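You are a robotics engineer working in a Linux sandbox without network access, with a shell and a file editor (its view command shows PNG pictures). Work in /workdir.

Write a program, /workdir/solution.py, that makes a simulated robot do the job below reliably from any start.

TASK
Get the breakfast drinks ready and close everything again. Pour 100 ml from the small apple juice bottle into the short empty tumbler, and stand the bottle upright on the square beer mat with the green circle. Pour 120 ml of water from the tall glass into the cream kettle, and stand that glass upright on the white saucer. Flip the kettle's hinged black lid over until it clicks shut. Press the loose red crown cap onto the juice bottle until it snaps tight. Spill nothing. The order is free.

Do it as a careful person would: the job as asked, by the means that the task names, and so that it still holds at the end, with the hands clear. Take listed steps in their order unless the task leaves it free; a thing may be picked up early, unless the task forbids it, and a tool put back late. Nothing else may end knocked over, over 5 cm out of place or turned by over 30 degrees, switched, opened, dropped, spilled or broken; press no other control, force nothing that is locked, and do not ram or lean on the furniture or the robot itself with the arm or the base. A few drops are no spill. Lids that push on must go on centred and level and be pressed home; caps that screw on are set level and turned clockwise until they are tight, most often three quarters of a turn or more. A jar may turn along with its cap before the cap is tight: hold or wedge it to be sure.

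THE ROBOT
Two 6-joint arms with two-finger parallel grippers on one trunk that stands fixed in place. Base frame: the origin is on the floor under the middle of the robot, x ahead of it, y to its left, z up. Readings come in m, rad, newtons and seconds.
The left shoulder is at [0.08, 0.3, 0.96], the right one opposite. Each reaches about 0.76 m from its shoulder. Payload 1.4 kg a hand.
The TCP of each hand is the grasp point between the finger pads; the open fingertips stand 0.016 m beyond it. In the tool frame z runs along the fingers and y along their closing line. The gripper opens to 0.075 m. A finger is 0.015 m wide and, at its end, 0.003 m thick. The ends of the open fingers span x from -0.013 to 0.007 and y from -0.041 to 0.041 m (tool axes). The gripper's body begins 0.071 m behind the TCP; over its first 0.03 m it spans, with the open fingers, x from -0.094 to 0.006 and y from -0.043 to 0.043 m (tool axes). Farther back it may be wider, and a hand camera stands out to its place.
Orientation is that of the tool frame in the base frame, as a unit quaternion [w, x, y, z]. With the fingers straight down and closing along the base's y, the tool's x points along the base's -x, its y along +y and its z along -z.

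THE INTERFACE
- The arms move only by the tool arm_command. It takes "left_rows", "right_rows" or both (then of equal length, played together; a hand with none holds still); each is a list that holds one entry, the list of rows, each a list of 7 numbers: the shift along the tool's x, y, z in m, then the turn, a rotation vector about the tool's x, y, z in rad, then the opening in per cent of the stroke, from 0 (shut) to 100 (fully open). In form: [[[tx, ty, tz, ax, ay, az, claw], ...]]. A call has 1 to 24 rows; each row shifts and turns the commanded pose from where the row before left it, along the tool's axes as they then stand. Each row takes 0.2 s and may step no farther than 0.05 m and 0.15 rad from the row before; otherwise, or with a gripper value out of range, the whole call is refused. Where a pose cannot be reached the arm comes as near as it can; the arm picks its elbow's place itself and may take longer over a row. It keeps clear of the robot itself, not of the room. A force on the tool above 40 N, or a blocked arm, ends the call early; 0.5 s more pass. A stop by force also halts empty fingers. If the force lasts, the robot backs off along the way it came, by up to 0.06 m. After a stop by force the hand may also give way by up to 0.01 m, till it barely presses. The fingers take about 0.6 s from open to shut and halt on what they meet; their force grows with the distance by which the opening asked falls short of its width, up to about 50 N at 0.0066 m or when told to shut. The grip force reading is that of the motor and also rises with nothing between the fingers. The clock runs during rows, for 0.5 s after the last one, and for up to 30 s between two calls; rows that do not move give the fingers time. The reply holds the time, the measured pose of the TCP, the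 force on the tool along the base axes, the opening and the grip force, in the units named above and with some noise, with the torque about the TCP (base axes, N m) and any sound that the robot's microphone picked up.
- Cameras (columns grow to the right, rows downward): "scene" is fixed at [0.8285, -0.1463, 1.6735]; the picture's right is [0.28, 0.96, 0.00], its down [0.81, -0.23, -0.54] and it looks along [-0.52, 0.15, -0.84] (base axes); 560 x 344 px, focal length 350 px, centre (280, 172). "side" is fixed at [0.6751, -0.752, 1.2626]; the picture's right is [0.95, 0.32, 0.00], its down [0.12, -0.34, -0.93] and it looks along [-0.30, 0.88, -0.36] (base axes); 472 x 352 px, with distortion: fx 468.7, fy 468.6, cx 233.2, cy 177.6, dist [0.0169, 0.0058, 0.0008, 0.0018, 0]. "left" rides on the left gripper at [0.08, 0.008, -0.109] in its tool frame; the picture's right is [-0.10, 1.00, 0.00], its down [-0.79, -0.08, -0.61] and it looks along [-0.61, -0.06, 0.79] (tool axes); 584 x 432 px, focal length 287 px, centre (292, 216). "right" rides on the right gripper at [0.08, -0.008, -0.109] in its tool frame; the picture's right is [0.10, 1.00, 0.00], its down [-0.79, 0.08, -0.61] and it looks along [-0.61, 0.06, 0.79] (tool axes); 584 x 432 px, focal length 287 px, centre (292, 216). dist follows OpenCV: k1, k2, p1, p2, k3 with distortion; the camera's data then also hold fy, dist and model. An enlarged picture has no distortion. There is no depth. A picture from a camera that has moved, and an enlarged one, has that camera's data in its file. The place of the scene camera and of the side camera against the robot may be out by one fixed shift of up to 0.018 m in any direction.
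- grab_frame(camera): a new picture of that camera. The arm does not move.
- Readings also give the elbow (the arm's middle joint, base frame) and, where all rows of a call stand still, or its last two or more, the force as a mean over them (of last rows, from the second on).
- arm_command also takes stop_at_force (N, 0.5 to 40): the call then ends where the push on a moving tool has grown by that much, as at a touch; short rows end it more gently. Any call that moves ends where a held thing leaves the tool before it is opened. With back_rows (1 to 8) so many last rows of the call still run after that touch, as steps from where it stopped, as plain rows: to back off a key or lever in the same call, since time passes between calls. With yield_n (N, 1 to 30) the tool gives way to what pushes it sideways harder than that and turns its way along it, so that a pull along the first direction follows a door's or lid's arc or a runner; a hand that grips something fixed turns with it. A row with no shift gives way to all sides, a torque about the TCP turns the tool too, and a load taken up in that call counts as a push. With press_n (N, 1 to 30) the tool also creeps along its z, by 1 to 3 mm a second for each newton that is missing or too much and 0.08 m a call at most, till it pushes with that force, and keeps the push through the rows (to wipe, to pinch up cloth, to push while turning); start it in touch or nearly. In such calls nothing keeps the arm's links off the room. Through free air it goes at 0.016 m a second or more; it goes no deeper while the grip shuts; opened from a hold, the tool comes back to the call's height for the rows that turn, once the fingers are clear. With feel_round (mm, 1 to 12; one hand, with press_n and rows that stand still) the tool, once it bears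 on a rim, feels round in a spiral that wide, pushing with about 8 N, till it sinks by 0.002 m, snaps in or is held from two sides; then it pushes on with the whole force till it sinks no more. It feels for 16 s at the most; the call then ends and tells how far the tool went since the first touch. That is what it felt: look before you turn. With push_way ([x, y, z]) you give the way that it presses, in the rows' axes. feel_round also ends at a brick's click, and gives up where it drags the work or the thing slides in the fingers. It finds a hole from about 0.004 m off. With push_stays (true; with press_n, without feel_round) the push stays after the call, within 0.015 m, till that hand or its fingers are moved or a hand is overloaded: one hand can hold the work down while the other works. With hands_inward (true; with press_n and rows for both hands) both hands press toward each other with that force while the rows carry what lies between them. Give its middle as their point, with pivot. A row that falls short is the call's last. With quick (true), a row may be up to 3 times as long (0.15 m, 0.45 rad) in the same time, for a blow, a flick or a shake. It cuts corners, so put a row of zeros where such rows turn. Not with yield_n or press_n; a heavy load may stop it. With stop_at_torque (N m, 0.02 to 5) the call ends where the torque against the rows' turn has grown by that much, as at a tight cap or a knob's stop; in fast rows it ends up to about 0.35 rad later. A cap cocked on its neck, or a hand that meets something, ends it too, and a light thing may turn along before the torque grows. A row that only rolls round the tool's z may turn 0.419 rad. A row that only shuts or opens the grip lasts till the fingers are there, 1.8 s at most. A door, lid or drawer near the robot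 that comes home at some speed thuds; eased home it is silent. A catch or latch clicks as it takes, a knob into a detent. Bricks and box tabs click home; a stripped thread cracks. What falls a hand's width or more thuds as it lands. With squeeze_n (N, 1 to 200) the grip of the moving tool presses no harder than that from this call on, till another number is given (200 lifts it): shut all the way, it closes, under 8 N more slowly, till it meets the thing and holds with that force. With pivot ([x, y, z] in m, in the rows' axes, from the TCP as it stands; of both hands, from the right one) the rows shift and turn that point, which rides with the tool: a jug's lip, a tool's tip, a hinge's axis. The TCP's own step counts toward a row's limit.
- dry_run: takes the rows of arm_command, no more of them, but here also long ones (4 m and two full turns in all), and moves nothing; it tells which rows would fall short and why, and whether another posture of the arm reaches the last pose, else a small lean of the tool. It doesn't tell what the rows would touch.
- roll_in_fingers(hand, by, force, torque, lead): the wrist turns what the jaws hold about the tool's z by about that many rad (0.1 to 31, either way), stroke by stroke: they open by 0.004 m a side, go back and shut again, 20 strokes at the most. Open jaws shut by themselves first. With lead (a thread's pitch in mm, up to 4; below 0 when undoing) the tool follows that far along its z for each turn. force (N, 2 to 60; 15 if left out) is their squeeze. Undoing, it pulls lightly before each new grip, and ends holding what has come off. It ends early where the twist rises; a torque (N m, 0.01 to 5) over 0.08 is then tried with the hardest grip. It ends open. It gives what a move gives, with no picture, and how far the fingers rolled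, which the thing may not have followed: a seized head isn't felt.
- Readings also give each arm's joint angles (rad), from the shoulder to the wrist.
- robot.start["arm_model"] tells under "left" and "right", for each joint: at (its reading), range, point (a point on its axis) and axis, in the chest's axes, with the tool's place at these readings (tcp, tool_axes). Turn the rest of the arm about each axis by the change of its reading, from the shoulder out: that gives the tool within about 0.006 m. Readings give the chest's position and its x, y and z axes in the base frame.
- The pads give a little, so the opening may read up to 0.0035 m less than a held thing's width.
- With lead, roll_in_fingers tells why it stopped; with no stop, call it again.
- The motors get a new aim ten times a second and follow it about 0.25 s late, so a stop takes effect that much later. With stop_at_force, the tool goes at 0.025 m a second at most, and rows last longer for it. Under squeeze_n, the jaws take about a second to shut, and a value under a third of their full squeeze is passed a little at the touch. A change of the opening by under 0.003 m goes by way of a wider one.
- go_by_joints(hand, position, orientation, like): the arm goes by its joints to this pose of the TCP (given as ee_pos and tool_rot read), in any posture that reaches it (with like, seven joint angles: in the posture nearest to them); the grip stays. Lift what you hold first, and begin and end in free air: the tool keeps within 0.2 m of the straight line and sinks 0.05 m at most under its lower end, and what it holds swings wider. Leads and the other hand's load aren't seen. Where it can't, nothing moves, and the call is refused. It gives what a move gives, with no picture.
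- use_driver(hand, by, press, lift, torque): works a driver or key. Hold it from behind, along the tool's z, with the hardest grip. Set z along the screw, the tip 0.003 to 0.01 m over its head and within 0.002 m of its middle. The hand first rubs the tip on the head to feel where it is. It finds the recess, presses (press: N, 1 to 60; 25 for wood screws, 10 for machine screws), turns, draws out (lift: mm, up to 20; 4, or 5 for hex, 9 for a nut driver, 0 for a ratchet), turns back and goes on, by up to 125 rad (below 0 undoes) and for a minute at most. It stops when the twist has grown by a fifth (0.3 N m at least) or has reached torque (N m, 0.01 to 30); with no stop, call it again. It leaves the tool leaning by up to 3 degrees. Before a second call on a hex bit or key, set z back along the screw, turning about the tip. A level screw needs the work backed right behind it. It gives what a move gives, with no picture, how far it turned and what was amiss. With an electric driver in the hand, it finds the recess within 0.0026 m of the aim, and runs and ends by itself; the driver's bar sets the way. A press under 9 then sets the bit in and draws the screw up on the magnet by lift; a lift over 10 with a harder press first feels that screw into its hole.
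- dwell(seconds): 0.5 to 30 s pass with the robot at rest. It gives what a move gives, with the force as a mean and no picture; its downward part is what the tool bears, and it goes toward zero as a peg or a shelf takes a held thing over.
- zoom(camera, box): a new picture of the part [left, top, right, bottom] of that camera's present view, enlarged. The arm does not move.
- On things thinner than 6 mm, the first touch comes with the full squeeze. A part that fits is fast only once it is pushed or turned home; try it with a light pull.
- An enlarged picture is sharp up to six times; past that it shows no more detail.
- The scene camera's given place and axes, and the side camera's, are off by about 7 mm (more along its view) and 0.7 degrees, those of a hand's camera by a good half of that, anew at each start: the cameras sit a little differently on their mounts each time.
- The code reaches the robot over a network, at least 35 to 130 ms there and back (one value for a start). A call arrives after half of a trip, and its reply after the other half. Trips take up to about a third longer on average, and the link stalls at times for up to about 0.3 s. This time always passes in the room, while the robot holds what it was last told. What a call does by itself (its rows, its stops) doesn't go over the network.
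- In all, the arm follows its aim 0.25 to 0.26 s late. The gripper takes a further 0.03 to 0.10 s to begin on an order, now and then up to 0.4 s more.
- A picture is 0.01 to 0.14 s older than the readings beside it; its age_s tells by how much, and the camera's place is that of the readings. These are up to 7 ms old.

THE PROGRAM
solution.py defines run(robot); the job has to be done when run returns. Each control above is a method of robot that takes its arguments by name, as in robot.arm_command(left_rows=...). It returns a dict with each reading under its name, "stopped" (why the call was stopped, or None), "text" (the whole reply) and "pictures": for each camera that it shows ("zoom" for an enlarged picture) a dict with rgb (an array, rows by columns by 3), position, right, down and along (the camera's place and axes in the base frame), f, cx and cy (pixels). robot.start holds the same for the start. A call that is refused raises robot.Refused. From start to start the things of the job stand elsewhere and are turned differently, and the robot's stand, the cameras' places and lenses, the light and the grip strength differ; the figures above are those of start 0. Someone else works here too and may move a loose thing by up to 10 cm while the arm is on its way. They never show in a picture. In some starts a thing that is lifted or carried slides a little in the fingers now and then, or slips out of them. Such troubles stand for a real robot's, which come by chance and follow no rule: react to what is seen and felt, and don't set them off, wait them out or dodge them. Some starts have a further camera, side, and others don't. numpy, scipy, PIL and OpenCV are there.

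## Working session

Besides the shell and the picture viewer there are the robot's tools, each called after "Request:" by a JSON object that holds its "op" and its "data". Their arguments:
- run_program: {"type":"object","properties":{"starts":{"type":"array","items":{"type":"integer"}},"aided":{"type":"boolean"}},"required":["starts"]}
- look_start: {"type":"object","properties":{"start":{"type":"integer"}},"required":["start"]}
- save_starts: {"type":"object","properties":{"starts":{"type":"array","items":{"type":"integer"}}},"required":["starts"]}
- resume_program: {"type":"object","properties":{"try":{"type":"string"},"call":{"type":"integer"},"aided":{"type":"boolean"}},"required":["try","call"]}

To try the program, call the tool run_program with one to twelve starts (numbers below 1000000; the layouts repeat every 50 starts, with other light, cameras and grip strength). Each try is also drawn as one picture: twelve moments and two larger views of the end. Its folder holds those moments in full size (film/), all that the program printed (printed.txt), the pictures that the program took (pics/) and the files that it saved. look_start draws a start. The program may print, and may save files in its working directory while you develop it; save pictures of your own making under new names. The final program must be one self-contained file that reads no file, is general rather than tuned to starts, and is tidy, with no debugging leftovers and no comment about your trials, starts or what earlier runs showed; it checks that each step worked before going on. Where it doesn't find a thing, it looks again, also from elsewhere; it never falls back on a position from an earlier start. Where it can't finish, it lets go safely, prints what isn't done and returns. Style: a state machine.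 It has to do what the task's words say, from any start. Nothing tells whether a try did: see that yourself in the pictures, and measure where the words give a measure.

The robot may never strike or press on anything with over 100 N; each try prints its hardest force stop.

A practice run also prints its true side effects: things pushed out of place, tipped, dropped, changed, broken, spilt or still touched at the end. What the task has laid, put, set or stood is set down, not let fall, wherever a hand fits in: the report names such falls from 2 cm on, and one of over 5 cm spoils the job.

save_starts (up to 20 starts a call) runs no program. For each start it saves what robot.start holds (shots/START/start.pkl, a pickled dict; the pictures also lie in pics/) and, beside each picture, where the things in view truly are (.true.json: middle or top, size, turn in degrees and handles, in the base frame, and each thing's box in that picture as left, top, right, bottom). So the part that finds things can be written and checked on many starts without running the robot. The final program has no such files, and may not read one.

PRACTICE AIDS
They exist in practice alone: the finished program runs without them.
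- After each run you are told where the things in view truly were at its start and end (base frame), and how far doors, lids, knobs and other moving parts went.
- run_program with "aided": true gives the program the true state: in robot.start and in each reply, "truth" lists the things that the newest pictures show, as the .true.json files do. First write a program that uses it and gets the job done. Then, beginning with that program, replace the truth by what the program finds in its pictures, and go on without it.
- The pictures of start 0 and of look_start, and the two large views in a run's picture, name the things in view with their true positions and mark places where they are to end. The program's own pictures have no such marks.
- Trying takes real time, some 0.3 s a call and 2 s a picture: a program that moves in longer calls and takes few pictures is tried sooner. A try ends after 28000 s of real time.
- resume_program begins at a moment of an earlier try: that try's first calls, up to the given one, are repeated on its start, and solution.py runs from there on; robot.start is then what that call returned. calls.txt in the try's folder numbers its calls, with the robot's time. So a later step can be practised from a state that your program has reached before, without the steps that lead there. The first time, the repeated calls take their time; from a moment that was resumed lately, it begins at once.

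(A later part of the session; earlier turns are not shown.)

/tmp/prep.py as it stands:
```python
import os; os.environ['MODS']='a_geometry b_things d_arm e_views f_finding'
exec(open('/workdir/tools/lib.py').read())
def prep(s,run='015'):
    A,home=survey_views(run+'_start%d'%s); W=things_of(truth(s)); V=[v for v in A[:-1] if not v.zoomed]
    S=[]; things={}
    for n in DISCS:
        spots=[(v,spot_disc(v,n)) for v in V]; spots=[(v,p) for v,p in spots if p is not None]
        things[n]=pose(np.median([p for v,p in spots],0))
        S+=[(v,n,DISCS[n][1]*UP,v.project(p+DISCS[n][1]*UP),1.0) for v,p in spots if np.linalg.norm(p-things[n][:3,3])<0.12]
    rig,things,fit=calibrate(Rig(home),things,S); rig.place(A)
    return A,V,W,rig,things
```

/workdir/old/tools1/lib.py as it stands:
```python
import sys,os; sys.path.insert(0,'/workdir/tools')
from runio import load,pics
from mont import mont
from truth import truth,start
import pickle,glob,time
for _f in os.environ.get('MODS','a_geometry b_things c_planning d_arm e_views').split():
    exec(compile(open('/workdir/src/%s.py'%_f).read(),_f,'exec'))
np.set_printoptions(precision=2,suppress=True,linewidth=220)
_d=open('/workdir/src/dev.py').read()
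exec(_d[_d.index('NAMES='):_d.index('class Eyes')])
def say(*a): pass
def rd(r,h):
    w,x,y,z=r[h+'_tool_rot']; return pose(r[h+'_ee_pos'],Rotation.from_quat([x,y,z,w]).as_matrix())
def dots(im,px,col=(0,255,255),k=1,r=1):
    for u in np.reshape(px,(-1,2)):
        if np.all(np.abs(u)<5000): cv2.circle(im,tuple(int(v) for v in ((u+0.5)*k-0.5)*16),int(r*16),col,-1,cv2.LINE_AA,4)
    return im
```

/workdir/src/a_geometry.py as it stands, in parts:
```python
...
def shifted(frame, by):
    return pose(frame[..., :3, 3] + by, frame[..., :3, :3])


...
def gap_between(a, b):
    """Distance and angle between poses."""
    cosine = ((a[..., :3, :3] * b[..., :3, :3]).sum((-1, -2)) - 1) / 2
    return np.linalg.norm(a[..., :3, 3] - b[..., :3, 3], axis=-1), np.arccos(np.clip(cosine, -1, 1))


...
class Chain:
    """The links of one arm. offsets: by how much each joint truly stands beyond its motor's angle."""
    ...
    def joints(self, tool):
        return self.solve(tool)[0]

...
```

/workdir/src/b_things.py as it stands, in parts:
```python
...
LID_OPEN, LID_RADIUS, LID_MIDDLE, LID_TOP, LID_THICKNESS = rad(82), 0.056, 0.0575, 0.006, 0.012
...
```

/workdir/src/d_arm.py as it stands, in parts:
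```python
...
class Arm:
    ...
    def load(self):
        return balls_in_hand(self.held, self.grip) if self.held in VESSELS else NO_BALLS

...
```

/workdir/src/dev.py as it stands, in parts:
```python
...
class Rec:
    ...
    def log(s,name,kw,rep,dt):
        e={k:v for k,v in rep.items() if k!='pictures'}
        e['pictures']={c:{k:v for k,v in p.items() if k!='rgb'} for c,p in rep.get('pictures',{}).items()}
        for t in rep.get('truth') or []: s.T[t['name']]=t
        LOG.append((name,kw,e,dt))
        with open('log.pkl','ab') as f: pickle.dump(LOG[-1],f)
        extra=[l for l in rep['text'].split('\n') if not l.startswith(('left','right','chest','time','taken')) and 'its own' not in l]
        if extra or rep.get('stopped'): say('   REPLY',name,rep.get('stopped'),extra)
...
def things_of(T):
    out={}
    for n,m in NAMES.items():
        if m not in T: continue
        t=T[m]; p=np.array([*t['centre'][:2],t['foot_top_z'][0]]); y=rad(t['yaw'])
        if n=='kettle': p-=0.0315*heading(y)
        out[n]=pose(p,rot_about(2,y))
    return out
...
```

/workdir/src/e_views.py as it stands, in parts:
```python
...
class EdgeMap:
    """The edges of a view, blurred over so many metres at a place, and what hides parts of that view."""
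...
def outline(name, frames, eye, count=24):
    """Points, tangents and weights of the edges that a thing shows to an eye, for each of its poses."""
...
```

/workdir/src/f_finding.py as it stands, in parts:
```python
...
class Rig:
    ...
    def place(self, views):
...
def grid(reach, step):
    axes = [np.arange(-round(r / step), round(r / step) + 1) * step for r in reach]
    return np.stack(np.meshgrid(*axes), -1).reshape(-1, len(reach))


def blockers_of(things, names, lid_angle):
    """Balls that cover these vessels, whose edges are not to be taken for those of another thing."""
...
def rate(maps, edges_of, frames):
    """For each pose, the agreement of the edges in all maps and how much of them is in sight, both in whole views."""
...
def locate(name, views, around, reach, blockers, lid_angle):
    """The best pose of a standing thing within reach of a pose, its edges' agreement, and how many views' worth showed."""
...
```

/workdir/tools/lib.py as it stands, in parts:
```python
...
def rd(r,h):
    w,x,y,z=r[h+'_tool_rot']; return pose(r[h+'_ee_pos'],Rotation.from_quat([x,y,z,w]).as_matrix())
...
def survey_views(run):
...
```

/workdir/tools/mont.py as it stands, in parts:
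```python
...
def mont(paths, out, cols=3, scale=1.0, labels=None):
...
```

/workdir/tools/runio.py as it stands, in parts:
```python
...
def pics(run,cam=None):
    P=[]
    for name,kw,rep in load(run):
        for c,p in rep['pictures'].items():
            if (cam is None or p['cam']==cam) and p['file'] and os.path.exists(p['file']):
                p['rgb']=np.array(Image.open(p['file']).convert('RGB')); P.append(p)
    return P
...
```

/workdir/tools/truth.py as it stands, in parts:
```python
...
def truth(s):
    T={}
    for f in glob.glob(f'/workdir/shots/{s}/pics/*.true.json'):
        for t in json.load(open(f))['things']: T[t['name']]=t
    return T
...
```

View /workdir/view/a.png

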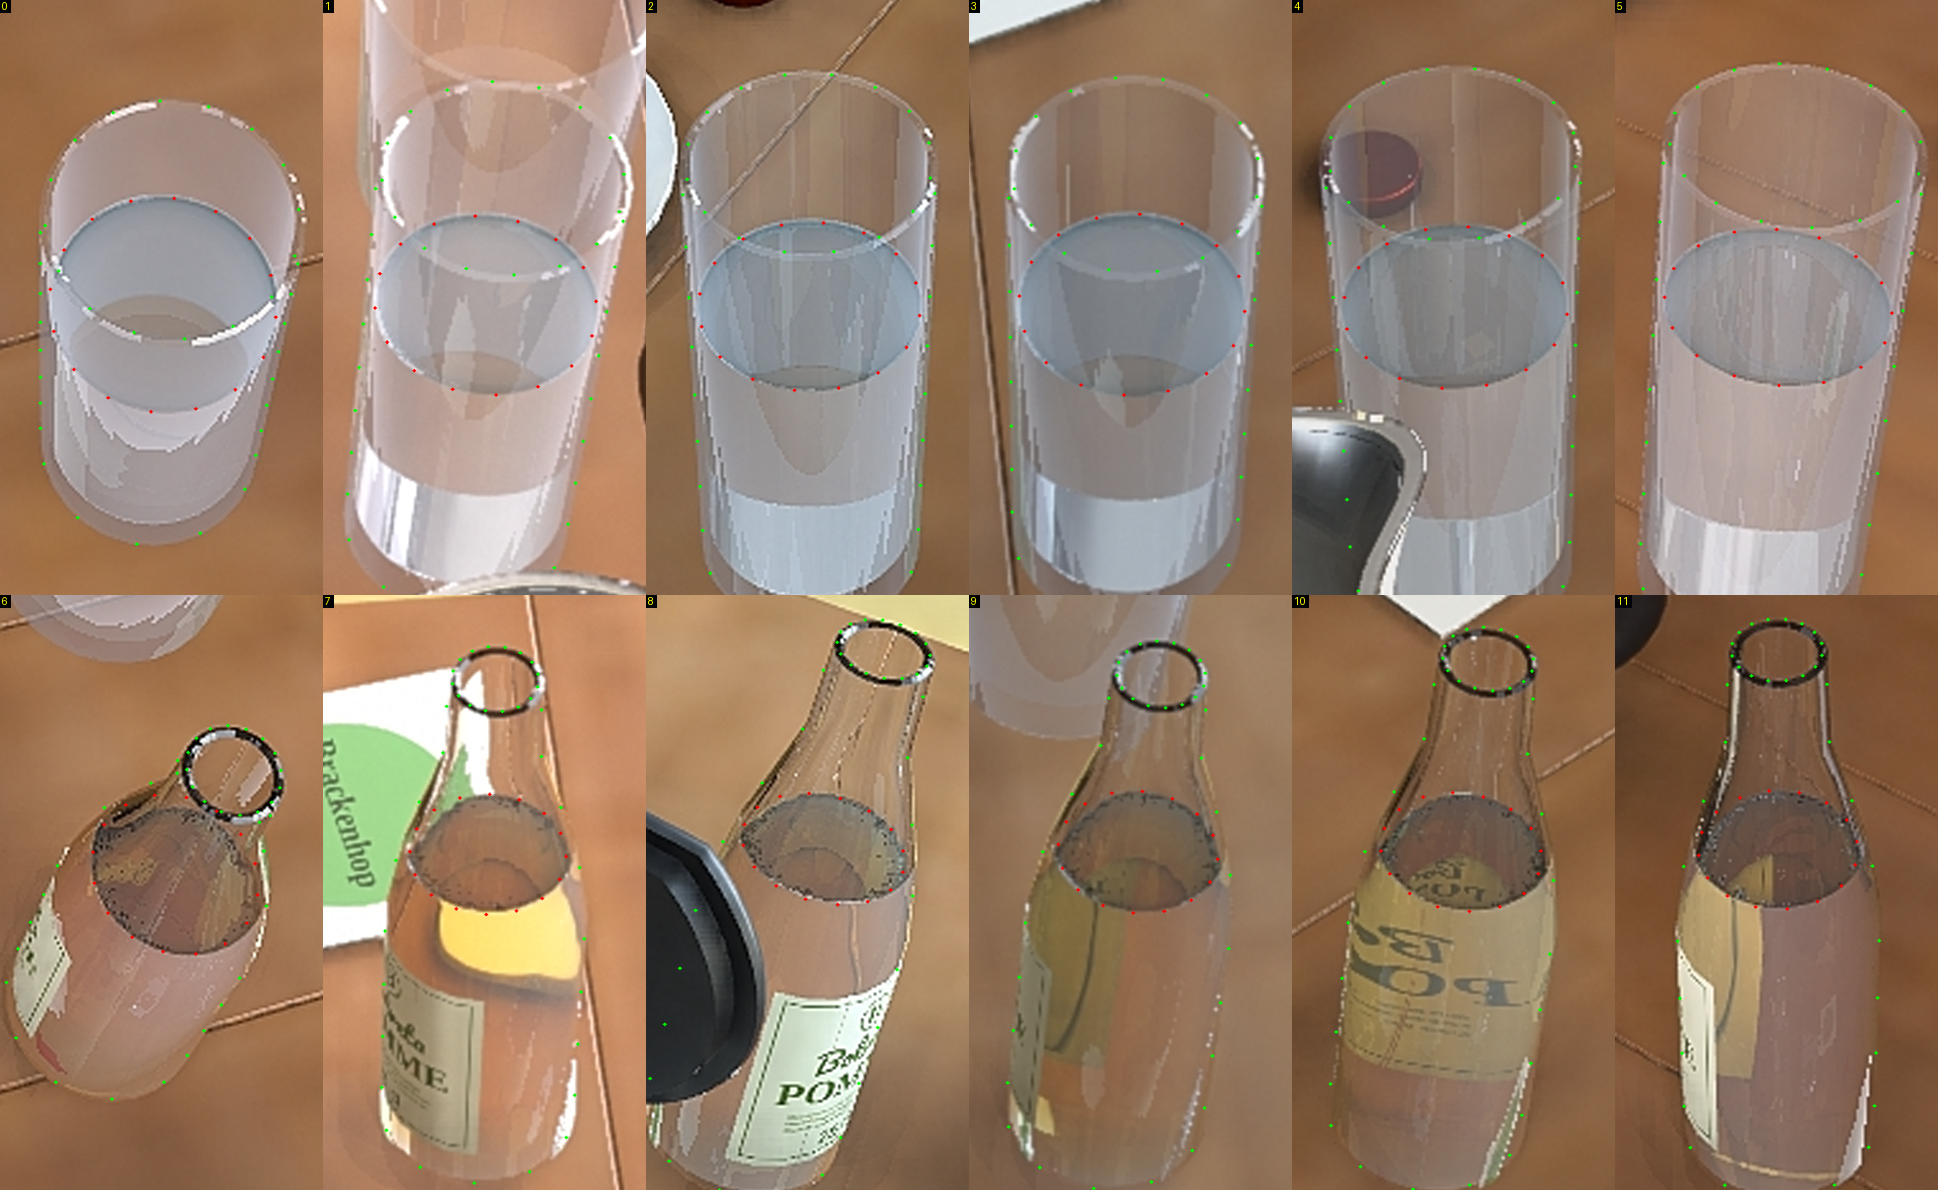

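```bash
cd /workdir; cat src/exp7.py; cat > /tmp/t.py <<'E'
import os; os.environ['MODS']='a_geometry b_things d_arm e_views'
exec(open('/workdir/tools/lib.py').read())
for run in sorted(glob.glob('runs/00[678]*')+glob.glob('runs/01[01]*')):
    if not os.path.exists(run+'/log.pkl'): continue
    L=load(run); n=0
    for i,(name,kw,r) in enumerate(L):
        if r.get('stopped'):
            h='left' if 'left_rows' in kw else 'right'; print(run,i,len(kw.get(h+'_rows',[[]])[0]),r['stopped'][:150],np.degrees(Chain(h).joints(rd(r,h))).round(),r[h+'_contact_force'])
E
OMP_NUM_THREADS=1 python3 /tmp/t.py; sed -n 1,60p runs/008_start8/out.txt | cut -c1-220
```

```text
def run(robot):
    robot=Rec(robot); A={h:Arm(robot,h) for h in SIDE}
    for h in SIDE: A[h].follow([shifted(A[h].aim,[-0.08,0,0.1]),PARKP[h]])
    robot.grab_frame(camera='scene'); S=which_start(robot.T)
    W=things_of(robot.T); name,h={1:('glass','left'),8:('bottle','left'),10:('bottle','right'),7:('glass','right')}[S]; V=VESSELS[name]; a=A[h]
    g=side_grip(rad(21),0.085); gi=np.linalg.inv(g)
    sp=Space(h,W,LID_OPEN,PARK,[name]); full=Space(h,W,LID_OPEN,PARK)
    tool,away,m=plan_stand(sp,name,W[name][:3,3],g); say(m)
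    a.follow(full.route(a.goal,shifted(tool,away),hand_balls())); a.settle()
    a.follow([tool],speed=0.06); a.settle()
    a.grip(0); a.load_point=apply(g,[[0,0,0.065]])[0]; a.trim=np.zeros(6); a.weight=4.7
    def goto(goal):
        aim=a.aims_for(goal[None],[a.weight])[0]; q=Rotation.from_matrix(aim[:3,:3]).as_quat()
        r=robot.go_by_joints(hand=h,position=[float(v) for v in aim[:3,3]],orientation=[float(v) for v in np.roll(q,1)]); a.take(r); a.goal,a.aim=goal,aim; return r
    for dz in (0.01,0.08,0.2,0.3): goto(shifted(tool,dz*UP))
    rng=np.random.default_rng(S); n=0; D=[]
    while n<30:
        p=rng.uniform([0.33,-0.25,1.12],[0.72,0.35,1.22]); yaw=bearing(p-arm_base(h))+rng.uniform(-0.9,0.9)
        v=pose(p-0.06*UP,rot(heading(yaw+rng.choice([-1,1])*rng.uniform(1.1,2.0))*-rad(rng.choice([0,0,25,45])))@rot_about(2,yaw))
        if rng.random()<0.5:
            way=yaw+rng.choice([-1,1])*rng.uniform(1.0,1.6); v=pose(p-0.06*UP,rot(heading(way+np.pi/2)*rad(45))@rot_about(2,yaw))
        goal=v@gi
        if inverse_kinematics(h,goal)[1]<0.15 or inverse_kinematics(h,a.aims_for(goal[None],[a.weight])[0])[1]<0.1: continue
        if sp.room(np.array([goal,shifted(goal,-0.06*UP)]),hand_balls(0.06),balls_in_hand(name,g)).min()<0.025 or np.abs(a.joints(goal)-a.joints(a.goal)).max()>1.1: continue
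        n+=1
        try: r0=goto(goal)
        except robot.Refused as e: say('refused',e); continue
        t0=r0['time']; aim=a.aim
        r1=a.send([aim]*2); read=a.reading; t=dict(robot.T[NAMES[name]])
        r2=a.send([shifted(aim,0.001*UP),aim]) if not r1['stopped'] else r1
        D.append((aim,read,t,bool(r0['stopped']),bool(r1['stopped']),bool(r2['stopped'])))
    pickle.dump((h,g,name,D),open('data.pkl','wb'))
runs/007_start10 26 1 stopped in row 1 (right hand): the arm was blocked; the commanded pose is now the measured one [63. 60. 43. 14.  1. -1.] [0.3, 0.4, -1.2]
runs/007_start10 27 6 stopped in row 6 (right hand): the arm was blocked; the commanded pose is now the measured one [63. 57. 43.  7.  1. -0.] [0.9, 0.0, -3.1]
runs/007_start8 21 1 stopped in row 1 (left hand): the arm was blocked; the commanded pose is now the measured one [-15.  51.  87. -21.   0.  -0.] [0.5, -0.4, -1.9]
runs/007_start8 22 6 stopped in row 6 (left hand): the arm was blocked; the commanded pose is now the measured one [-15.  50.  86. -27.   0.  -0.] [0.3, -0.1, -0.6]
runs/007_start8 31 1 stopped in row 1 (left hand): the arm was blocked; the commanded pose is now the measured one [  4.  47. 106. -47.  -3.  73.] [-0.5, -0.1, -2.1]
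runs/007_start8 33 1 stopped in row 1 (left hand): the arm was blocked; the commanded pose is now the measured one [  4.  45. 107. -44.  -3.  74.] [-0.7, -0.4, -1.2]
runs/007_start8 35 18 stopped in row 18 (left hand): the arm was blocked; the commanded pose is now the measured one [  4.  45. 107. -44.  -2.  76.] [-0.5, 0.5, -0.6]
runs/007_start8 39 19 stopped in row 19 (left hand): the arm was blocked; the commanded pose is now the measured one [  4.  45. 107. -45.  -2.  78.] [0.0, 0.5, -0.4]
runs/007_start8 43 19 stopped in row 19 (left hand): the arm was blocked; the commanded pose is now the measured one [  4.  45. 108. -47.  -1.  81.] [0.0, -0.1, -0.6]
runs/007_start8 47 19 stopped in row 19 (left hand): the arm was blocked; the commanded pose is now the measured one [  4.  46. 108. -48.  -0.  83.] [-0.1, -0.1, 0.4]
runs/007_start8 55 6 stopped in row 6 (left hand): the arm was blocked; the commanded pose is now the measured one [  4.  46. 108. -50.   1.  88.] [0.8, 0.1, -0.6]
runs/008_start0 61 1 stopped in row 1 (right hand): the force on the tool passed its limit at 40 N (the readings are from after the stop); the commanded pose is now the me [63. 72. 44. 26. -1.  0.] [2.3, 5.0, 0.8]
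runs/008_start1 21 2 stopped in row 2 (left hand): the arm was blocked; the commanded pose is now the measured one [-50.  41.  78.  -8.   9. -56.] [-0.2, -0.4, -1.1]
runs/008_start10 53 1 stopped in row 1 (left hand): the force on the tool passed its limit at 44 N (the readings are from after the stop); the commanded pose is now the mea [-37.  42. 108. -10.  -1.   0.] [1.7, -0.3, 1.1]
runs/008_start2 49 1 stopped in row 1 (right hand): the force on the tool passed its limit at 40 N (the readings are from after the stop); the commanded pose is now the me [52. 75. 44. 13. -0. -0.] [7.7, 8.2, 0.9]
runs/008_start7 47 1 stopped in row 1 (right hand): the force on the tool passed its limit at 40 N (the readings are from after the stop); the commanded pose is now the me [52. 74. 44. 20. -0. -0.] [3.3, 4.1, 0.2]
runs/008_start8 55 1 stopped in row 1 (right hand): the force on the tool passed its limit at 40 N (the readings are from after the stop); the commanded pose is now the me [52. 73. 45. 19. -0.  0.] [0.4, 1.3, 1.2]
runs/010_start8 30 2 stopped in row 2 (left hand): the arm was blocked; the commanded pose is now the measured one [-17. -29. 122.  -2. -14.  -3.] [0.1, 0.2, -2.7]
runs/010_start8 71 2 stopped in row 2 (left hand): the arm was blocked; the commanded pose is now the measured one [-60.  34.  65.  10.  -4.  47.] [0.7, -0.2, -1.0]
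runs/011_start7 38 15 stopped in row 15 (right hand): the arm was blocked (hand on something outside); the commanded pose is now the measured one [ 40.  30. 130. -20.  -0.  -0.] [-0.1, 0.2, 3.1]
runs/011_start7 42 15 stopped in row 15 (right hand): the arm was blocked (hand on something outside); the commanded pose is now the measured one [ 40.  30. 131. -21.  -0.  -0.] [0.4, 0.9, 4.0]
runs/011_start7 46 15 stopped in row 15 (right hand): the arm was blocked (hand on something outside); the commanded pose is now the measured one [ 40.  30. 130. -20.  -0.  -0.] [-0.8, -0.6, 3.6]
runs/011_start7 50 15 stopped in row 15 (right hand): the arm was blocked (hand on something outside); the commanded pose is now the measured one [ 40.  30. 129. -18.  -0.   0.] [-0.8, -0.8, 4.7]
runs/011_start7 54 15 stopped in row 15 (right hand): the arm was blocked (hand on something outside); the commanded pose is now the measured one [ 40.  30. 131. -21.  -0.  -0.] [-0.2, 0.4, 3.2]
runs/011_start8 42 15 stopped in row 15 (left hand): the arm was blocked (hand on something outside); the commanded pose is now the measured one [-16.  34. 119. -13.   1.  -0.] [-3.5, 1.6, 5.7]
runs/011_start8 50 15 stopped in row 15 (left hand): the arm was blocked (hand on something outside); the commanded pose is now the measured one [-16.  35. 118. -11.   0.   0.] [-4.3, 1.0, 5.6]
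runs/011_start8 54 15 stopped in row 15 (left hand): the arm was blocked (hand on something outside); the commanded pose is now the measured one [-16.  34. 119. -13.   0.  -0.] [-5.1, 2.0, 6.6]
[3] 8 glass right 0.028404942898709817 [np.float64(0.030341865547528952), np.float64(0.028556521337295564), np.float64(0.02824428896890944)]
[5]     settle [ 1.2 -1.  -2.7] [-0.2 -0.1  0. ]
[6]     settle [-0.2 -1.1  0.3] [-0.3  0.   0. ]
[7]     settle [2.4 2.2 4.2] [ 0.1 -0.3  0.1]
[8]     settle [0.1 0.6 2.9] [ 0.1 -0.3  0.1]
[9]     settle [-0.1  0.2  1.7] [0.2 0.  0. ]
[9] before true [0.395, -0.008, 0.821] 0 model [ 0.395 -0.008  0.819] 0.2 w 0.0751 err [-0.1  0.2  1.7] lag 4.9
[10] gripped true [0.395, -0.008, 0.821] 0 model [ 0.395 -0.008  0.819] 0.2 w 0.0586 err [-0.   0.4  1.9] lag 5.2
[11] taken true [0.393, -0.009, 0.824] 0 model [ 0.394 -0.009  0.824] 0.3 w 0.0586 err [0.9 0.9 2.2] lag 42.7
[12] lifted true [0.392, -0.01, 0.883] 1 model [ 0.393 -0.01   0.883] 1.0 w 0.0586 err [1.5 1.9 7.8] lag 50.3
[13]    weigh -1 dq [ 0.17 -0.83 -0.71 -5.26 -0.27 -0.04] ez 31.7 W 3.613 [2.7  2.68 4.2 ] [1.04, 0.41, -2.83]
[14]    weigh 1 dq [ 0.09 -1.96 -1.67 -5.92 -0.26  0.01] ez 48.7 W 5.876 [6.53 6.52 4.87] [0.09, -0.3, -7.9]
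[15]    weigh -1 dq [ 0.02 -1.02 -0.97 -5.14 -0.05 -0.13] ez 34.4 W 3.949 [3.35 3.68 4.12] [1.36, 0.78, -2.96]
[16]    weigh 1 dq [ 0.1  -1.98 -1.58 -6.21 -0.1  -0.1 ] ez 49.4 W 5.978 [6.6  6.19 5.13] [-0.27, 0.28, -7.68]
[17]    weigh -1 dq [ 0.04 -1.1  -0.64 -5.33 -0.24 -0.07] ez 33.5 W 3.832 [3.58 2.4  4.27] [-0.23, -0.74, -1.35]
[18]    weigh 1 dq [-0.08 -1.99 -1.68 -6.14  0.15 -0.09] ez 49.8 W 6.036 [6.65 6.56 5.07] [0.2, -0.45, -8.18]
[18] WEIGHT 4.881 [4.7446 4.964  4.9341]
[18] pour 0.02824428896890944 [123.0074 -82.0158] 0.05447111064541271 0.015
[19] ready true [0.674, -0.236, 1.09] 0 model [ 0.673 -0.241  1.091] 0.8 w 0.0586 err [  0.7  -2.9 -11. ] lag 45.7
[20]     settle [ -2.3   0.8 -10.7] [-0.8  1.  -0.2]
[21]     settle [-0.3  0.  -4. ] [ 0.   0.5 -0.2]
[21] tilted true [0.639, -0.192, 1.002] 54 model [ 0.641 -0.193  1.003] 54.3 w 0.0586 err [-0.3  0.  -4. ] lag 49.4
[22] poured true [0.638, -0.188, 0.993] 52 model [ 0.64  -0.192  0.995] 52.5 w 0.0586 err [ 1.2 -2.4 15.8] lag 57.7
[23] back true [0.674, -0.236, 1.08] 1 model [ 0.673 -0.241  1.08 ] 1.2 w 0.0586 err [ 1.1 -3.5 -0.7] lag 36.6
[24] home true [0.394, -0.01, 0.894] 0 model [ 0.395 -0.011  0.894] 0.1 w 0.0586 err [-0.4  3.  -2.6] lag 36.5
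[25]    weigh -1 dq [ 0.1  -0.63 -0.71 -3.88 -0.12  0.08] ez 24.8 W 2.785 [2.06 2.64 3.07] [-0.74, -0.96, -1.67]
[26]    weigh 1 dq [ 0.09 -1.63 -1.21 -4.99 -0.01  0.  ] ez 39.7 W 4.689 [5.38 4.68 4.06] [-0.42, -0.84, -5.63]
[27]    weigh -1 dq [ 0.1  -0.83 -0.39 -4.1  -0.22  0.14] ez 25.1 W 2.817 [2.69 1.46 3.26] [-0.3, -0.55, -1.44]
[28]    weigh 1 dq [ 0.1  -1.58 -1.35 -4.87 -0.11  0.12] ez 39.7 W 4.691 [5.23 5.19 3.96] [0.63, 0.13, -5.52]
[28] WEIGHT 3.745 [3.7371 3.7538]
[30] ready true [0.674, -0.237, 1.079] 1 model [ 0.673 -0.242  1.079] 0.3 w 0.0586 err [ 0.3 -2.2  0.5] lag 43.9
[31]     settle [-0.9  0.6 -8.8] [-0.7  0.3 -0.4]
[32]     settle [-0.6  0.3 -3.9] [-0.2  0.8  0.1]
[33] tilted true [0.64, -0.194, 1.004] 62 model [ 0.642 -0.195  1.005] 62.2 w 0.0586 err [-0.3 -0.1 -1.1] lag 36.9
[34] poured true [0.635, -0.187, 0.989] 60 model [ 0.638 -0.19   0.99 ] 60.5 w 0.0586 err [ 3.7 -4.4 12.9] lag 47.4
[35] back true [0.673, -0.235, 1.074] 0 model [ 0.672 -0.24   1.074] 0.9 w 0.0586 err [ 1.6 -4.2  5.3] lag 34.8
[36] home true [0.394, -0.011, 0.89] 0 model [ 0.394 -0.012  0.89 ] 0.4 w 0.0586 err [0.7 3.7 1.2] lag 35.4
[37]    weigh -1 dq [-0.05 -0.65 -0.73 -3.3   0.07 -0.03] ez 22.6 W 2.561 [2.1  2.73 2.62] [0.19, -0.34, -1.4]
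[38]    weigh 1 dq [-0.   -1.63 -1.24 -4.86  0.09 -0.1 ] ez 39.0 W 4.694 [5.41 4.83 4.  ] [0.1, -0.34, -5.09]
[39]    weigh -1 dq [-0.03 -0.61 -0.89 -3.81 -0.12  0.08] ez 25.4 W 2.907 [2.   3.37 3.05] [-0.88, -1.04, -1.83]
[40]    weigh 1 dq [ 0.01 -1.52 -1.57 -4.4  -0.04  0.01] ez 38.6 W 4.627 [5.05 6.1  3.61] [-0.85, -1.25, -4.78]
[40] WEIGHT 3.697 [3.6277 3.7671]
[42] by joints true [0.392, -0.009, 0.884] 1 model [ 0.393 -0.011  0.885] 1.0 w 0.0586 err [1.9 2.4 6.4] lag 40.1
[43] low true [0.396, -0.005, 0.841] 1 model [ 0.397 -0.006  0.84 ] 1.0 w 0.0586 err [-1.6 -2.2 -7. ] lag 26.4
[43]     settle [-1.6 -2.2 -7. ] [-0.7  0.7  0. ]
[44]     settle [-1.  -0.5 -1.7] [-0.3  0.4  0.1]
[45] down true [0.394, -0.007, 0.821] 0 model [ 0.395 -0.008  0.82 ] 0.1 w 0.0586 err [ 0.3  0.5 -0.9] lag 27.0
[46] unloaded true [0.394, -0.007, 0.821] 0 model [ 0.394 -0.008  0.819] 0.1 w 0.0586 err [0.7 0.5 0.4] lag 5.3
[47] open true [0.395, -0.007, 0.821] 0 model [ 0.394 -0.008  0.819] 0.1 w 0.0746 err [0.8 0.3 0.1] lag 5.7
[48] away true [0.395, -0.007, 0.821] 0 model [ 0.332 -0.063  0.89 ] 0.6 w 0.0746 err [-1.5  0.1 -0.7] lag 1.7
[52] press 0.04 lag 10.6 0.8 [-0.2  0.7  0.6 -0.5  0.3 -0.4] [0.4509 0.2035 0.766 ] [-0.8, -0.3, 1.9]
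[53] press 0.06 lag 30.3 2.4 [-0.2  2.7  0.1 -0.5  0.3 -0.4] [0.4541 0.208  0.7649] [-0.6, -0.8, 3.5]
[54] press 0.08 lag 48.3 2.4 [-0.3  4.6  0.6 -2.8  0.3 -0.4] [0.4545 0.2096 0.7631] [-10.6, -12.3, 12.8]
[55]    REPLY arm_command stopped in row 1 (right hand): the force on the tool passed its limit at 40 N (the readings are from after the stop); the commanded pose is now the measured one ['stops so far: 1, the hardest at
[55] press 0.09 lag 0.0 0.0 [0. 0. 0. 0. 0. 0.] [0.456  0.2124 0.766 ] [0.4, 1.3, 1.2]
[56]    REPLY arm_command None ['stops so far: 1, the hardest at 40 N']
```

```bash
cd /workdir; cat > /tmp/t.py <<'E'
import os; os.environ['MODS']='a_geometry b_things d_arm e_views'
exec(open('/workdir/tools/lib.py').read())
rows=[]
for run in ('010_start8','010_start1','010_start10','008_start8','013_start1'):
    L=load(run); last=None
    for i,(name,kw,r) in enumerate(L):
        if 'time' not in r: continue
        if name=='go_by_joints':
            h=kw['hand']; d=np.abs(Chain(h).joints(rd(r,h))-Chain(h).joints(rd(last,h))); rows.append((round(r['time']-last['time'],1),round(d.max(),2),d.argmax(),round(float(gap_between(rd(r,h),rd(last,h))[0]),3)))
        last=r
for r in sorted(rows,key=lambda r:r[1])[::3]: print(*r)
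print(L[2][2]['text'])
E
OMP_NUM_THREADS=1 python3 /tmp/t.py; cat src/exp6.py src/exp5.py | head -80
```

```text
0.9 0.0 2 0.002
0.9 0.01 1 0.006
0.9 0.18 3 0.071
0.9 0.3 4 0.073
0.9 0.4 3 0.132
0.9 0.43 3 0.131
1.1 0.47 2 0.148
1.2 0.52 2 0.07
1.1 0.55 3 0.127
1.1 0.58 0 0.237
1.1 0.59 3 0.202
1.2 0.61 5 0.166
1.1 0.61 4 0.105
1.0 0.65 5 0.14
1.1 0.67 4 0.048
1.2 0.68 1 0.366
1.2 0.71 4 0.161
1.2 0.74 5 0.213
1.2 0.76 5 0.249
1.2 0.77 5 0.23
1.1 0.81 5 0.112
1.1 0.82 4 0.14
1.4 0.84 2 0.394
1.4 0.87 2 0.099
1.4 0.88 2 0.416
1.2 0.92 4 0.062
1.2 0.93 5 0.231
1.2 0.96 3 0.187
1.5 0.97 4 0.227
1.1 0.98 4 0.109
1.4 1.0 2 0.318
1.3 1.02 5 0.231
1.5 1.04 1 0.518
1.5 1.07 2 0.241
time: 4.3
left_ee_pos: [0.2003, 0.451, 1.0513]
left_tool_rot: [0.222, -0.33, 0.914, 0.081]
left_contact_force: [2.1, 0.2, 0.3]
left_wrist_torque: [-0.01, 0.05, 0.05]
left_width: 0.0752
left_finger_force: 0.0
left_joint angles: [-0.85, -0.473, 0.0, 1.918, 1.225, 1.501, -0.138]
left_elbow: [-0.004, 0.2252, 1.1977]
right_ee_pos: [0.3973, -0.2988, 0.8828]
right_tool_rot: [0.001, -0.003, 1.0, 0.004]
right_contact_force: [0.8, -0.7, 0.6]
right_wrist_torque: [-0.03, -0.01, -0.01]
right_width: 0.0751
right_finger_force: 0.0
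right_joint angles: [0.0, 0.469, 0.0, 1.634, 1.038, 1.564, -0.005]
right_elbow: [0.1973, -0.2984, 1.1956]
chest position: [-0.0002, 0.0001, 0.96]
chest axes: [[1.0, 0.0, 0.0], [0.0, 1.0, 0.0], [0.0, 0.0, 1.0]]
def run(robot):
    robot=Rec(robot); a=Arm(robot,'left'); R=a.reading[:3,:3]
    def rows(dzs): return [[[*map(float,R.T@(UP*dz)),0.,0.,0.,0.] for dz in dzs]]
    def tell(w,r):
        a.take(r); say(w,r['stopped'],r['time'],r['left_ee_pos'],r['left_joint angles'],r['left_contact_force']); return r['stopped']
    tell('start',robot.start)
    up=[0.01,0.01,0.01,0,0]; du=[-0.008,-0.008,-0.008,0.008,0.008,0.004,0.004,0,0]
    for w,dz,o in (('still',[0,0,0],{}),('yield up',up,dict(yield_n=30)),('yield',du,dict(yield_n=30)),('torque',du,dict(stop_at_torque=5)),('quick',du,dict(quick=True)),('force',du,dict(stop_at_force=40)),('plain',du,{}),('plain',du,{}),('small',[-0.0065,0],{})):
        try:
            if tell(w,robot.arm_command(left_rows=rows(dz),**o)): break
        except robot.Refused as e: say(w,'refused',e)
def weigh(a,cycles=2):
    g0=a.goal; q0=a.joints(g0); d=rad([0,0.9,1.1,2.0,0,0])*-1; out=[]
    at=lambda s:links(a.hand,q0+np.array(s)[:,None]*d)[3]
    for k in range(cycles):
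        for sg in (-1,1):
            a.play(at(np.array([-0.5,-1,-1.4,-1.4,-1.2,-0.9,-0.6,-0.4,-0.25,-0.12,-0.05,0,0,0,0])*sg))
            if a.reply['stopped']: return
            qm=a.joints(a.reading); lv=lever_arms(a.hand,qm,a.load_point); dq=a.joints(a.aim)-qm
            ez=(apply(a.aim,[a.load_point])-apply(a.reading,[a.load_point]))[0,2]
            out.append(ez/(lv**2/STIFFNESS).sum())
            say('   weigh',sg,'dq',np.degrees(dq).round(2),'ez %.1f'%(ez*1e3),'W %.3f'%out[-1],(dq*STIFFNESS/lv)[1:4].round(2),a.reply.get(a.hand+'_mean force'))
    say('WEIGHT %.3f'%np.mean(out),np.reshape(out,(-1,2)).mean(1)); return np.mean(out)
def run(robot):
    robot=Rec(robot); A={h:Arm(robot,h) for h in SIDE}; E=Eyes(robot)
    for h in SIDE: A[h].follow([shifted(A[h].aim,[-0.08,0,0.1]),PARKP[h]])
    E.grab('scene'); S=which_start(robot.T)
    V6={8:[(80,5,5),(80,4,10)],10:[(76,5,10),(82,4,5)],0:[(76,10,10),(78,3,15)],1:[(85,5,3)],2:[(72,3,-15)],7:[(78,4,15)]}[S]
    W=things_of(robot.T)
    name='glass'; rec,stand,tr=('kettle','saucer',rad([54,85])); V=VESSELS[name]
    m,h,g,ms=plan_transfer(W,LID_OPEN,PARK,name,rec,stand,tr); a=A[h]; say(S,name,h,m,ms)
    def tell(what):
        t=robot.T[NAMES[name]]; say(what,'true',t['centre'],t['tilt'],'model',apply(a.reading@g,[[0,0,V.height/2]])[0].round(3),'%.1f'%np.degrees(np.arccos((a.reading@g)[2,2])),'w',a.width,'err',(a.error()[:3]*1e3).round(1),'lag %.1f'%(1e3*gap_between(a.aim,a.reading)[0]))
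    def level():
        E.zoom('side',(a.reading@g)[:3,3]+UP*V.height/2,0.095)
    sp=Space(h,W,LID_OPEN,PARK,[name]); full=Space(h,W,LID_OPEN,PARK)
    tool,away,m=plan_stand(sp,name,W[name][:3,3],g)
    E.zoom('side',W[name][:3,3]+UP*V.height/2,0.095)
    a.follow(full.route(a.goal,shifted(tool,away),hand_balls())); a.settle()
    a.follow([tool],speed=0.06); a.settle(); tell('before')
    a.grip(0); tell('gripped'); a.load_point=apply(g,[[0,0,0.065]])[0]; a.trim=np.zeros(6)
    a.follow([shifted(tool,0.005*UP)],weight=4.4); tell('taken')
    a.follow([shifted(tool,0.07*UP)],speed=0.06); tell('lifted')
    home=a.goal; w=weigh(a,3); a.weight=w or a.weight
    P,m=plan_pour(sp,name,rec,W[rec][:3,3],g,tr); P.short=np.maximum(P.short,0.015); say('pour',m,np.degrees([P.way,P.turn]),P.gap,P.short)
    gi=np.linalg.inv(g); at=lambda t:P.vessel_pose(W[rec][:3,3],rad(t))@gi
    hb,ld=hand_balls(2*V.radius),balls_in_hand(name,g)
    for k,(peak,up,hold) in enumerate(V6):
        a.follow(sp.route(a.goal,at(0.),hb,ld,level=True),speed=0.14,spin=0.5); tell('ready')
        t0=54. if k==0 else 62.
        a.follow([at(t) for t in np.linspace(0,t0,12)],speed=0.1,spin=0.4); a.settle(0.004,2); tell('tilted')
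        ts=list(np.linspace(t0,peak,up+1)[1:])+([peak]*hold if hold>0 else list(np.linspace(peak,80,-hold+1)[1:]))
        ts+=list(np.linspace(ts[-1],t0-2,5)[1:]); ts=np.array(ts)
        drop=(0.9 if k==0 else 0.3)*np.clip((np.arange(len(ts))-2)/(len(ts)-5),0,1)
        a.play([at(t) for t in ts],a.weight-drop); tell('poured')
        a.follow([at(u) for u in np.linspace(ts[-1],0,12)],speed=0.1,spin=0.4); tell('back'); a.trim=np.zeros(6)
        a.follow(sp.route(a.goal,home,hb,ld,level=True),speed=0.14,spin=0.5); tell('home')
        w=weigh(a,2); a.weight=w or a.weight; level()
    q=Rotation.from_matrix(a.aim[:3,:3]).as_quat()
    try:
        a.take(robot.go_by_joints(hand=h,position=[float(v) for v in a.aim[:3,3]],orientation=[float(v) for v in np.roll(q,1)])); tell('by joints')
    except robot.Refused as e: say('refused',e)
    a.follow([shifted(tool,0.012*UP)],speed=0.06); tell('low'); a.settle(0.003,2)
    a.follow([shifted(tool,-0.002*UP)],speed=0.03); tell('down')
    a.follow([a.goal],weight=0); tell('unloaded')
    a.grip(100); tell('open'); a.trim=np.zeros(6)
    a.follow([shifted(tool,away)],speed=0.06); tell('away')
    E.zoom('side',W[name][:3,3]+UP*V.height/2,0.095)
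    W=things_of(robot.T); full=Space(h,W,LID_OPEN,PARK)
    c=np.array([[x,y,TABLE_Z+0.05] for x in np.arange(0.35,0.66,0.02) for y in np.arange(-0.1,0.3,0.02)])
    T=pose(c,tool_axes(bearing(c-arm_base(h)),rad(50))); room=np.minimum(full.room(T,hand_balls(0)),0.04)+0.02*np.linalg.norm(c-arm_base(h),axis=1)
    top=T[room.argmax()]; a.grip(0); a.follow(full.route(a.goal,top,hand_balls(0)))
    for dz in [0.04,0.06,0.08]+list(np.arange(0.09,0.17,0.005)):
        a.follow([shifted(top,-dz*UP)],speed=0.1); say('press',dz,'lag %.1f %.1f'%(1e3*gap_between(a.aim,a.reading)[0],np.degrees(gap_between(a.aim,a.reading)[1])),np.degrees(a.joints(a.aim)-a.joints(a.reading)).round(1),a.reading[:3,3],a.reply[h+'_contact_force'])
        if a.reply['stopped']: break
    a.follow([top])
```

```bash
cd /workdir; cat > /tmp/t.py <<'E'
exec(open('/tmp/prep.py').read())
for s in range(12):
    A,home=survey_views('015_start%d'%s); W=things_of(truth(s)); val,things=pickle.load(open('/tmp/cal%d.pkl'%s,'rb')); Rig(home,val).place(A)
    if s==2: things['tumbler']=W['tumbler']
    Z=dict(zip(W,[a for a in A if a.zoomed]))
    for tag in ('full','zoom'):
      line='%2d %s'%(s,tag)
      for n in W:
        v=A[-1] if tag=='full' else Z[n]; B=blockers_of(things,set(things)-{n},LID_OPEN)
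        f,q,seen=locate(n,[v],things[n],0.12,B,LID_OPEN)
        M=EdgeMap(v,things[n][:3,3],0.0028,B); F=shifted(things[n],np.pad(grid([.12,.12],0.007),((0,0),(0,1)))); sc,se=rate([M],lambda a,e:outline(n,a,e,18),F)
        far=gap_between(F,things[n])[0]>0.025; b=np.argmax(sc*far); f2,q2,s2=locate(n,[v],F[b],0.007,B,LID_OPEN)
        line+=' |%s %3.0f %.2f/%.1f (%.2f/%.1f)'%(n[0],gap_between(f,things[n])[0]*1e3,q,seen,q2,s2)
      print(line,flush=True)
E
OMP_NUM_THREADS=1 python3 /tmp/t.py
```

```text
 0 full |b   3 0.56/1.0 (0.19/1.0) |t   1 0.78/1.0 (0.53/1.0) |m   0 0.95/1.0 (0.47/1.0) |c   1 0.86/1.0 (0.35/1.0) |g   2 0.82/1.0 (0.39/1.0) |k   2 0.79/1.0 (0.54/1.0) |s   1 0.97/1.0 (0.30/1.0)
 0 zoom |b   1 0.72/1.0 (0.19/1.0) |t   1 0.78/1.0 (0.41/1.0) |m   0 0.99/1.0 (0.28/1.0) |c   2 0.84/1.0 (0.41/1.0) |g   1 0.81/1.0 (0.31/1.0) |k   0 0.77/1.0 (0.50/1.0) |s   1 0.95/1.0 (0.40/1.0)
 1 full |b  56 0.28/1.0 (0.28/1.0) |t   7 0.63/0.9 (0.59/0.7) |m   0 0.86/0.7 (0.37/1.0) |c   5 0.83/1.0 (0.39/1.0) |g  10 0.60/0.9 (0.52/1.0) |k   3 0.73/1.0 (0.54/1.0) |s   2 0.88/0.8 (0.39/1.0)
 1 zoom |b   0 0.68/1.0 (0.34/0.8) |t   1 0.75/0.8 (0.39/0.9) |m   1 0.97/0.7 (0.37/0.8) |c   1 0.92/1.0 (0.20/1.0) |g   1 0.74/0.9 (0.56/0.9) |k   2 0.78/1.0 (0.43/1.0) |s   1 0.87/0.8 (0.26/1.0)
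 2 full |b   3 0.54/0.9 (0.23/1.0) |t   4 0.68/1.0 (0.41/1.0) |m   1 0.96/1.0 (0.28/1.0) |c   1 0.75/1.0 (0.37/1.0) |g   2 0.73/1.0 (0.59/1.0) |k   6 0.76/1.0 (0.52/1.0) |s   1 0.94/1.0 (0.43/1.0)
 2 zoom |b   1 0.76/0.9 (0.20/0.9) |t   5 0.72/0.9 (0.34/1.0) |m   1 0.98/1.0 (0.29/1.0) |c   3 0.86/1.0 (0.43/1.0) |g   1 0.80/1.0 (0.44/1.0) |k   1 0.78/1.0 (0.50/1.0) |s   0 0.94/1.0 (0.30/1.0)
 3 full |b  14 0.26/1.0 (0.25/1.0) |t  10 0.43/1.0 (0.30/1.0) |m   1 0.95/1.0 (0.64/1.0) |c   3 0.81/1.0 (0.38/1.0) |g   4 0.70/1.0 (0.53/1.0) |k   6 0.57/1.0 (0.35/1.0) |s   1 0.98/1.0 (0.46/1.0)
 3 zoom |b   3 0.62/1.0 (0.25/1.0) |t   1 0.74/0.9 (0.36/1.0) |m   0 1.00/1.0 (0.73/0.5) |c   2 0.90/1.0 (0.42/1.0) |g   2 0.78/1.0 (0.55/0.9) |k   1 0.53/1.0 (0.33/0.8) |s   0 0.99/1.0 (0.25/1.0)
 4 full |b   4 0.56/1.0 (0.26/1.0) |t   2 0.65/1.0 (0.39/1.0) |m   1 0.97/1.0 (0.51/1.0) |c  86 0.27/1.0 (0.27/1.0) |g   2 0.73/0.9 (0.28/1.0) |k   6 0.65/1.0 (0.34/0.8) |s   6 0.94/0.6 (0.58/0.6)
 4 zoom |b   4 0.70/1.0 (0.32/0.8) |t   1 0.69/1.0 (0.29/1.0) |m   1 0.99/1.0 (0.32/1.0) |c  11 0.58/0.4 (0.22/1.0) |g   1 0.69/0.9 (0.32/0.8) |k   4 0.62/1.0 (0.33/0.8) |s   5 0.97/0.6 (0.33/0.6)
 5 full |b   2 0.71/1.0 (0.28/1.0) |t   1 0.82/0.9 (0.47/1.0) |m   2 0.97/1.0 (0.38/1.0) |c   4 0.78/1.0 (0.43/1.0) |g   1 0.80/1.0 (0.34/1.0) |k   2 0.71/1.0 (0.52/1.0) |s   2 0.96/1.0 (0.62/1.0)
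 5 zoom |b   1 0.76/1.0 (0.37/1.0) |t   1 0.72/0.9 (0.40/1.0) |m   2 0.99/1.0 (0.29/1.0) |c   2 0.86/1.0 (0.35/1.0) |g   1 0.80/1.0 (0.28/1.0) |k   2 0.64/1.0 (0.36/1.0) |s   1 0.91/1.0 (0.37/1.0)
 6 full |b   2 0.58/0.8 (0.29/0.7) |t   3 0.65/1.0 (0.34/1.0) |m   0 0.95/1.0 (0.53/1.0) |c   2 0.79/1.0 (0.29/1.0) |g   3 0.75/1.0 (0.44/1.0) |k   1 0.78/1.0 (0.59/1.0) |s   2 0.97/1.0 (0.52/1.0)
 6 zoom |b   1 0.77/0.8 (0.18/0.9) |t   2 0.75/1.0 (0.30/1.0) |m   0 0.99/1.0 (0.32/1.0) |c   3 0.88/1.0 (0.23/1.0) |g   1 0.81/1.0 (0.33/1.0) |k   3 0.75/1.0 (0.55/1.0) |s   1 0.95/1.0 (0.31/1.0)
 7 full |b   4 0.50/1.0 (0.27/1.0) |t   3 0.74/1.0 (0.43/1.0) |m   2 0.94/0.8 (0.42/1.0) |c   2 0.82/1.0 (0.52/1.0) |g   3 0.58/1.0 (0.44/1.0) |k   0 0.74/1.0 (0.48/1.0) |s   1 0.97/1.0 (0.54/1.0)
 7 zoom |b   1 0.71/1.0 (0.26/1.0) |t   1 0.76/1.0 (0.39/1.0) |m   1 0.99/0.8 (0.33/0.9) |c   2 0.88/1.0 (0.39/1.0) |g   1 0.72/1.0 (0.30/1.0) |k   2 0.72/1.0 (0.44/0.8) |s   1 0.94/1.0 (0.42/1.0)
 8 full |b   3 0.39/1.0 (0.25/1.0) |t   3 0.62/0.8 (0.50/0.8) |m  21 0.61/0.6 (0.33/1.0) |c   5 0.78/1.0 (0.32/1.0) |g   4 0.71/1.0 (0.45/1.0) |k   3 0.76/1.0 (0.67/1.0) |s   2 0.94/1.0 (0.52/1.0)
 8 zoom |b   2 0.72/1.0 (0.29/1.0) |t   3 0.73/0.8 (0.46/0.8) |m  20 0.48/0.5 (0.33/1.0) |c   1 0.88/1.0 (0.29/1.0) |g   1 0.74/1.0 (0.52/1.0) |k   2 0.73/1.0 (0.49/1.0) |s   1 0.89/1.0 (0.41/1.0)
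 9 full |b   4 0.48/0.9 (0.38/1.0) |t   9 0.46/1.0 (0.39/1.0) |m   1 0.97/1.0 (0.58/1.0) |c   2 0.80/1.0 (0.33/1.0) |g   7 0.60/1.0 (0.38/1.0) |k   5 0.69/1.0 (0.44/1.0) |s   1 0.98/0.6 (0.30/1.0)
 9 zoom |b   2 0.65/0.9 (0.28/1.0) |t   1 0.65/1.0 (0.39/1.0) |m   1 0.99/1.0 (0.25/1.0) |c   3 0.91/1.0 (0.22/1.0) |g   1 0.62/1.0 (0.33/1.0) |k   1 0.74/1.0 (0.53/1.0) |s   0 0.97/0.6 (0.35/0.5)
10 full |b   5 0.49/0.8 (0.38/0.8) |t   3 0.69/1.0 (0.50/1.0) |m   2 0.95/1.0 (0.41/1.0) |c   3 0.78/1.0 (0.39/1.0) |g   2 0.73/1.0 (0.45/1.0) |k   2 0.54/1.0 (0.27/1.0) |s   1 0.95/1.0 (0.50/1.0)
10 zoom |b   1 0.75/0.8 (0.42/0.8) |t   3 0.71/1.0 (0.36/1.0) |m   2 0.99/1.0 (0.29/1.0) |c   2 0.88/1.0 (0.42/1.0) |g   1 0.75/1.0 (0.38/1.0) |k   0 0.56/1.0 (0.24/1.0) |s   1 0.95/1.0 (0.30/1.0)
11 full |b   4 0.41/1.0 (0.26/1.0) |t   6 0.57/1.0 (0.56/1.0) |m   0 0.96/1.0 (0.34/1.0) |c   3 0.84/1.0 (0.34/1.0) |g   2 0.68/1.0 (0.38/1.0) |k   5 0.73/1.0 (0.66/1.0) |s   1 0.98/1.0 (0.44/1.0)
11 zoom |b   0 0.69/1.0 (0.44/0.7) |t   1 0.68/1.0 (0.43/1.0) |m   0 0.99/1.0 (0.30/1.0) |c   2 0.91/1.0 (0.25/1.0) |g   1 0.72/1.0 (0.36/0.9) |k   1 0.79/1.0 (0.58/1.0) |s   1 0.98/1.0 (0.45/1.0)
```

```bash
cd /workdir; cat > /tmp/t.py <<'E'
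import os; os.environ['MODS']='a_geometry b_things d_arm e_views'
exec(open('/workdir/tools/lib.py').read())
ims=[]
for r in ('013_start1','013_start20'):
    P=[p for p in pics(r,'left') if p['i']>0]; print([(p['i'],p['zoom']) for p in P]); F=[p for p in P if not p['zoom']]; Z=[p for p in P if p['zoom']]
    ims+=[F[-1]['rgb'],Z[0]['rgb'],Z[2]['rgb'],Z[-1]['rgb']]
print({k:v for k,v in Z[0].items() if k in('position','right','f','cx','cy','age_s')})
mont(ims,'view/a.png',4,0.8)
E
OMP_NUM_THREADS=1 python3 /tmp/t.py
```

```text
[(18, False), (22, False), (26, False), (30, False), (34, False), (38, False), (42, False), (46, False), (50, False), (60, False), (62, True), (64, True), (66, True), (68, True), (70, True), (75, True), (80, True), (84, True)]
[(55, False), (57, True), (59, True), (61, True), (63, True), (65, True), (70, True), (78, True), (82, True)]
{'position': array([0.51, 0.3 , 1.08]), 'right': array([ 0.76, -0.65,  0.  ]), 'f': 1050.3, 'cx': 292.0, 'cy': 388.1, 'age_s': 0.033}
```

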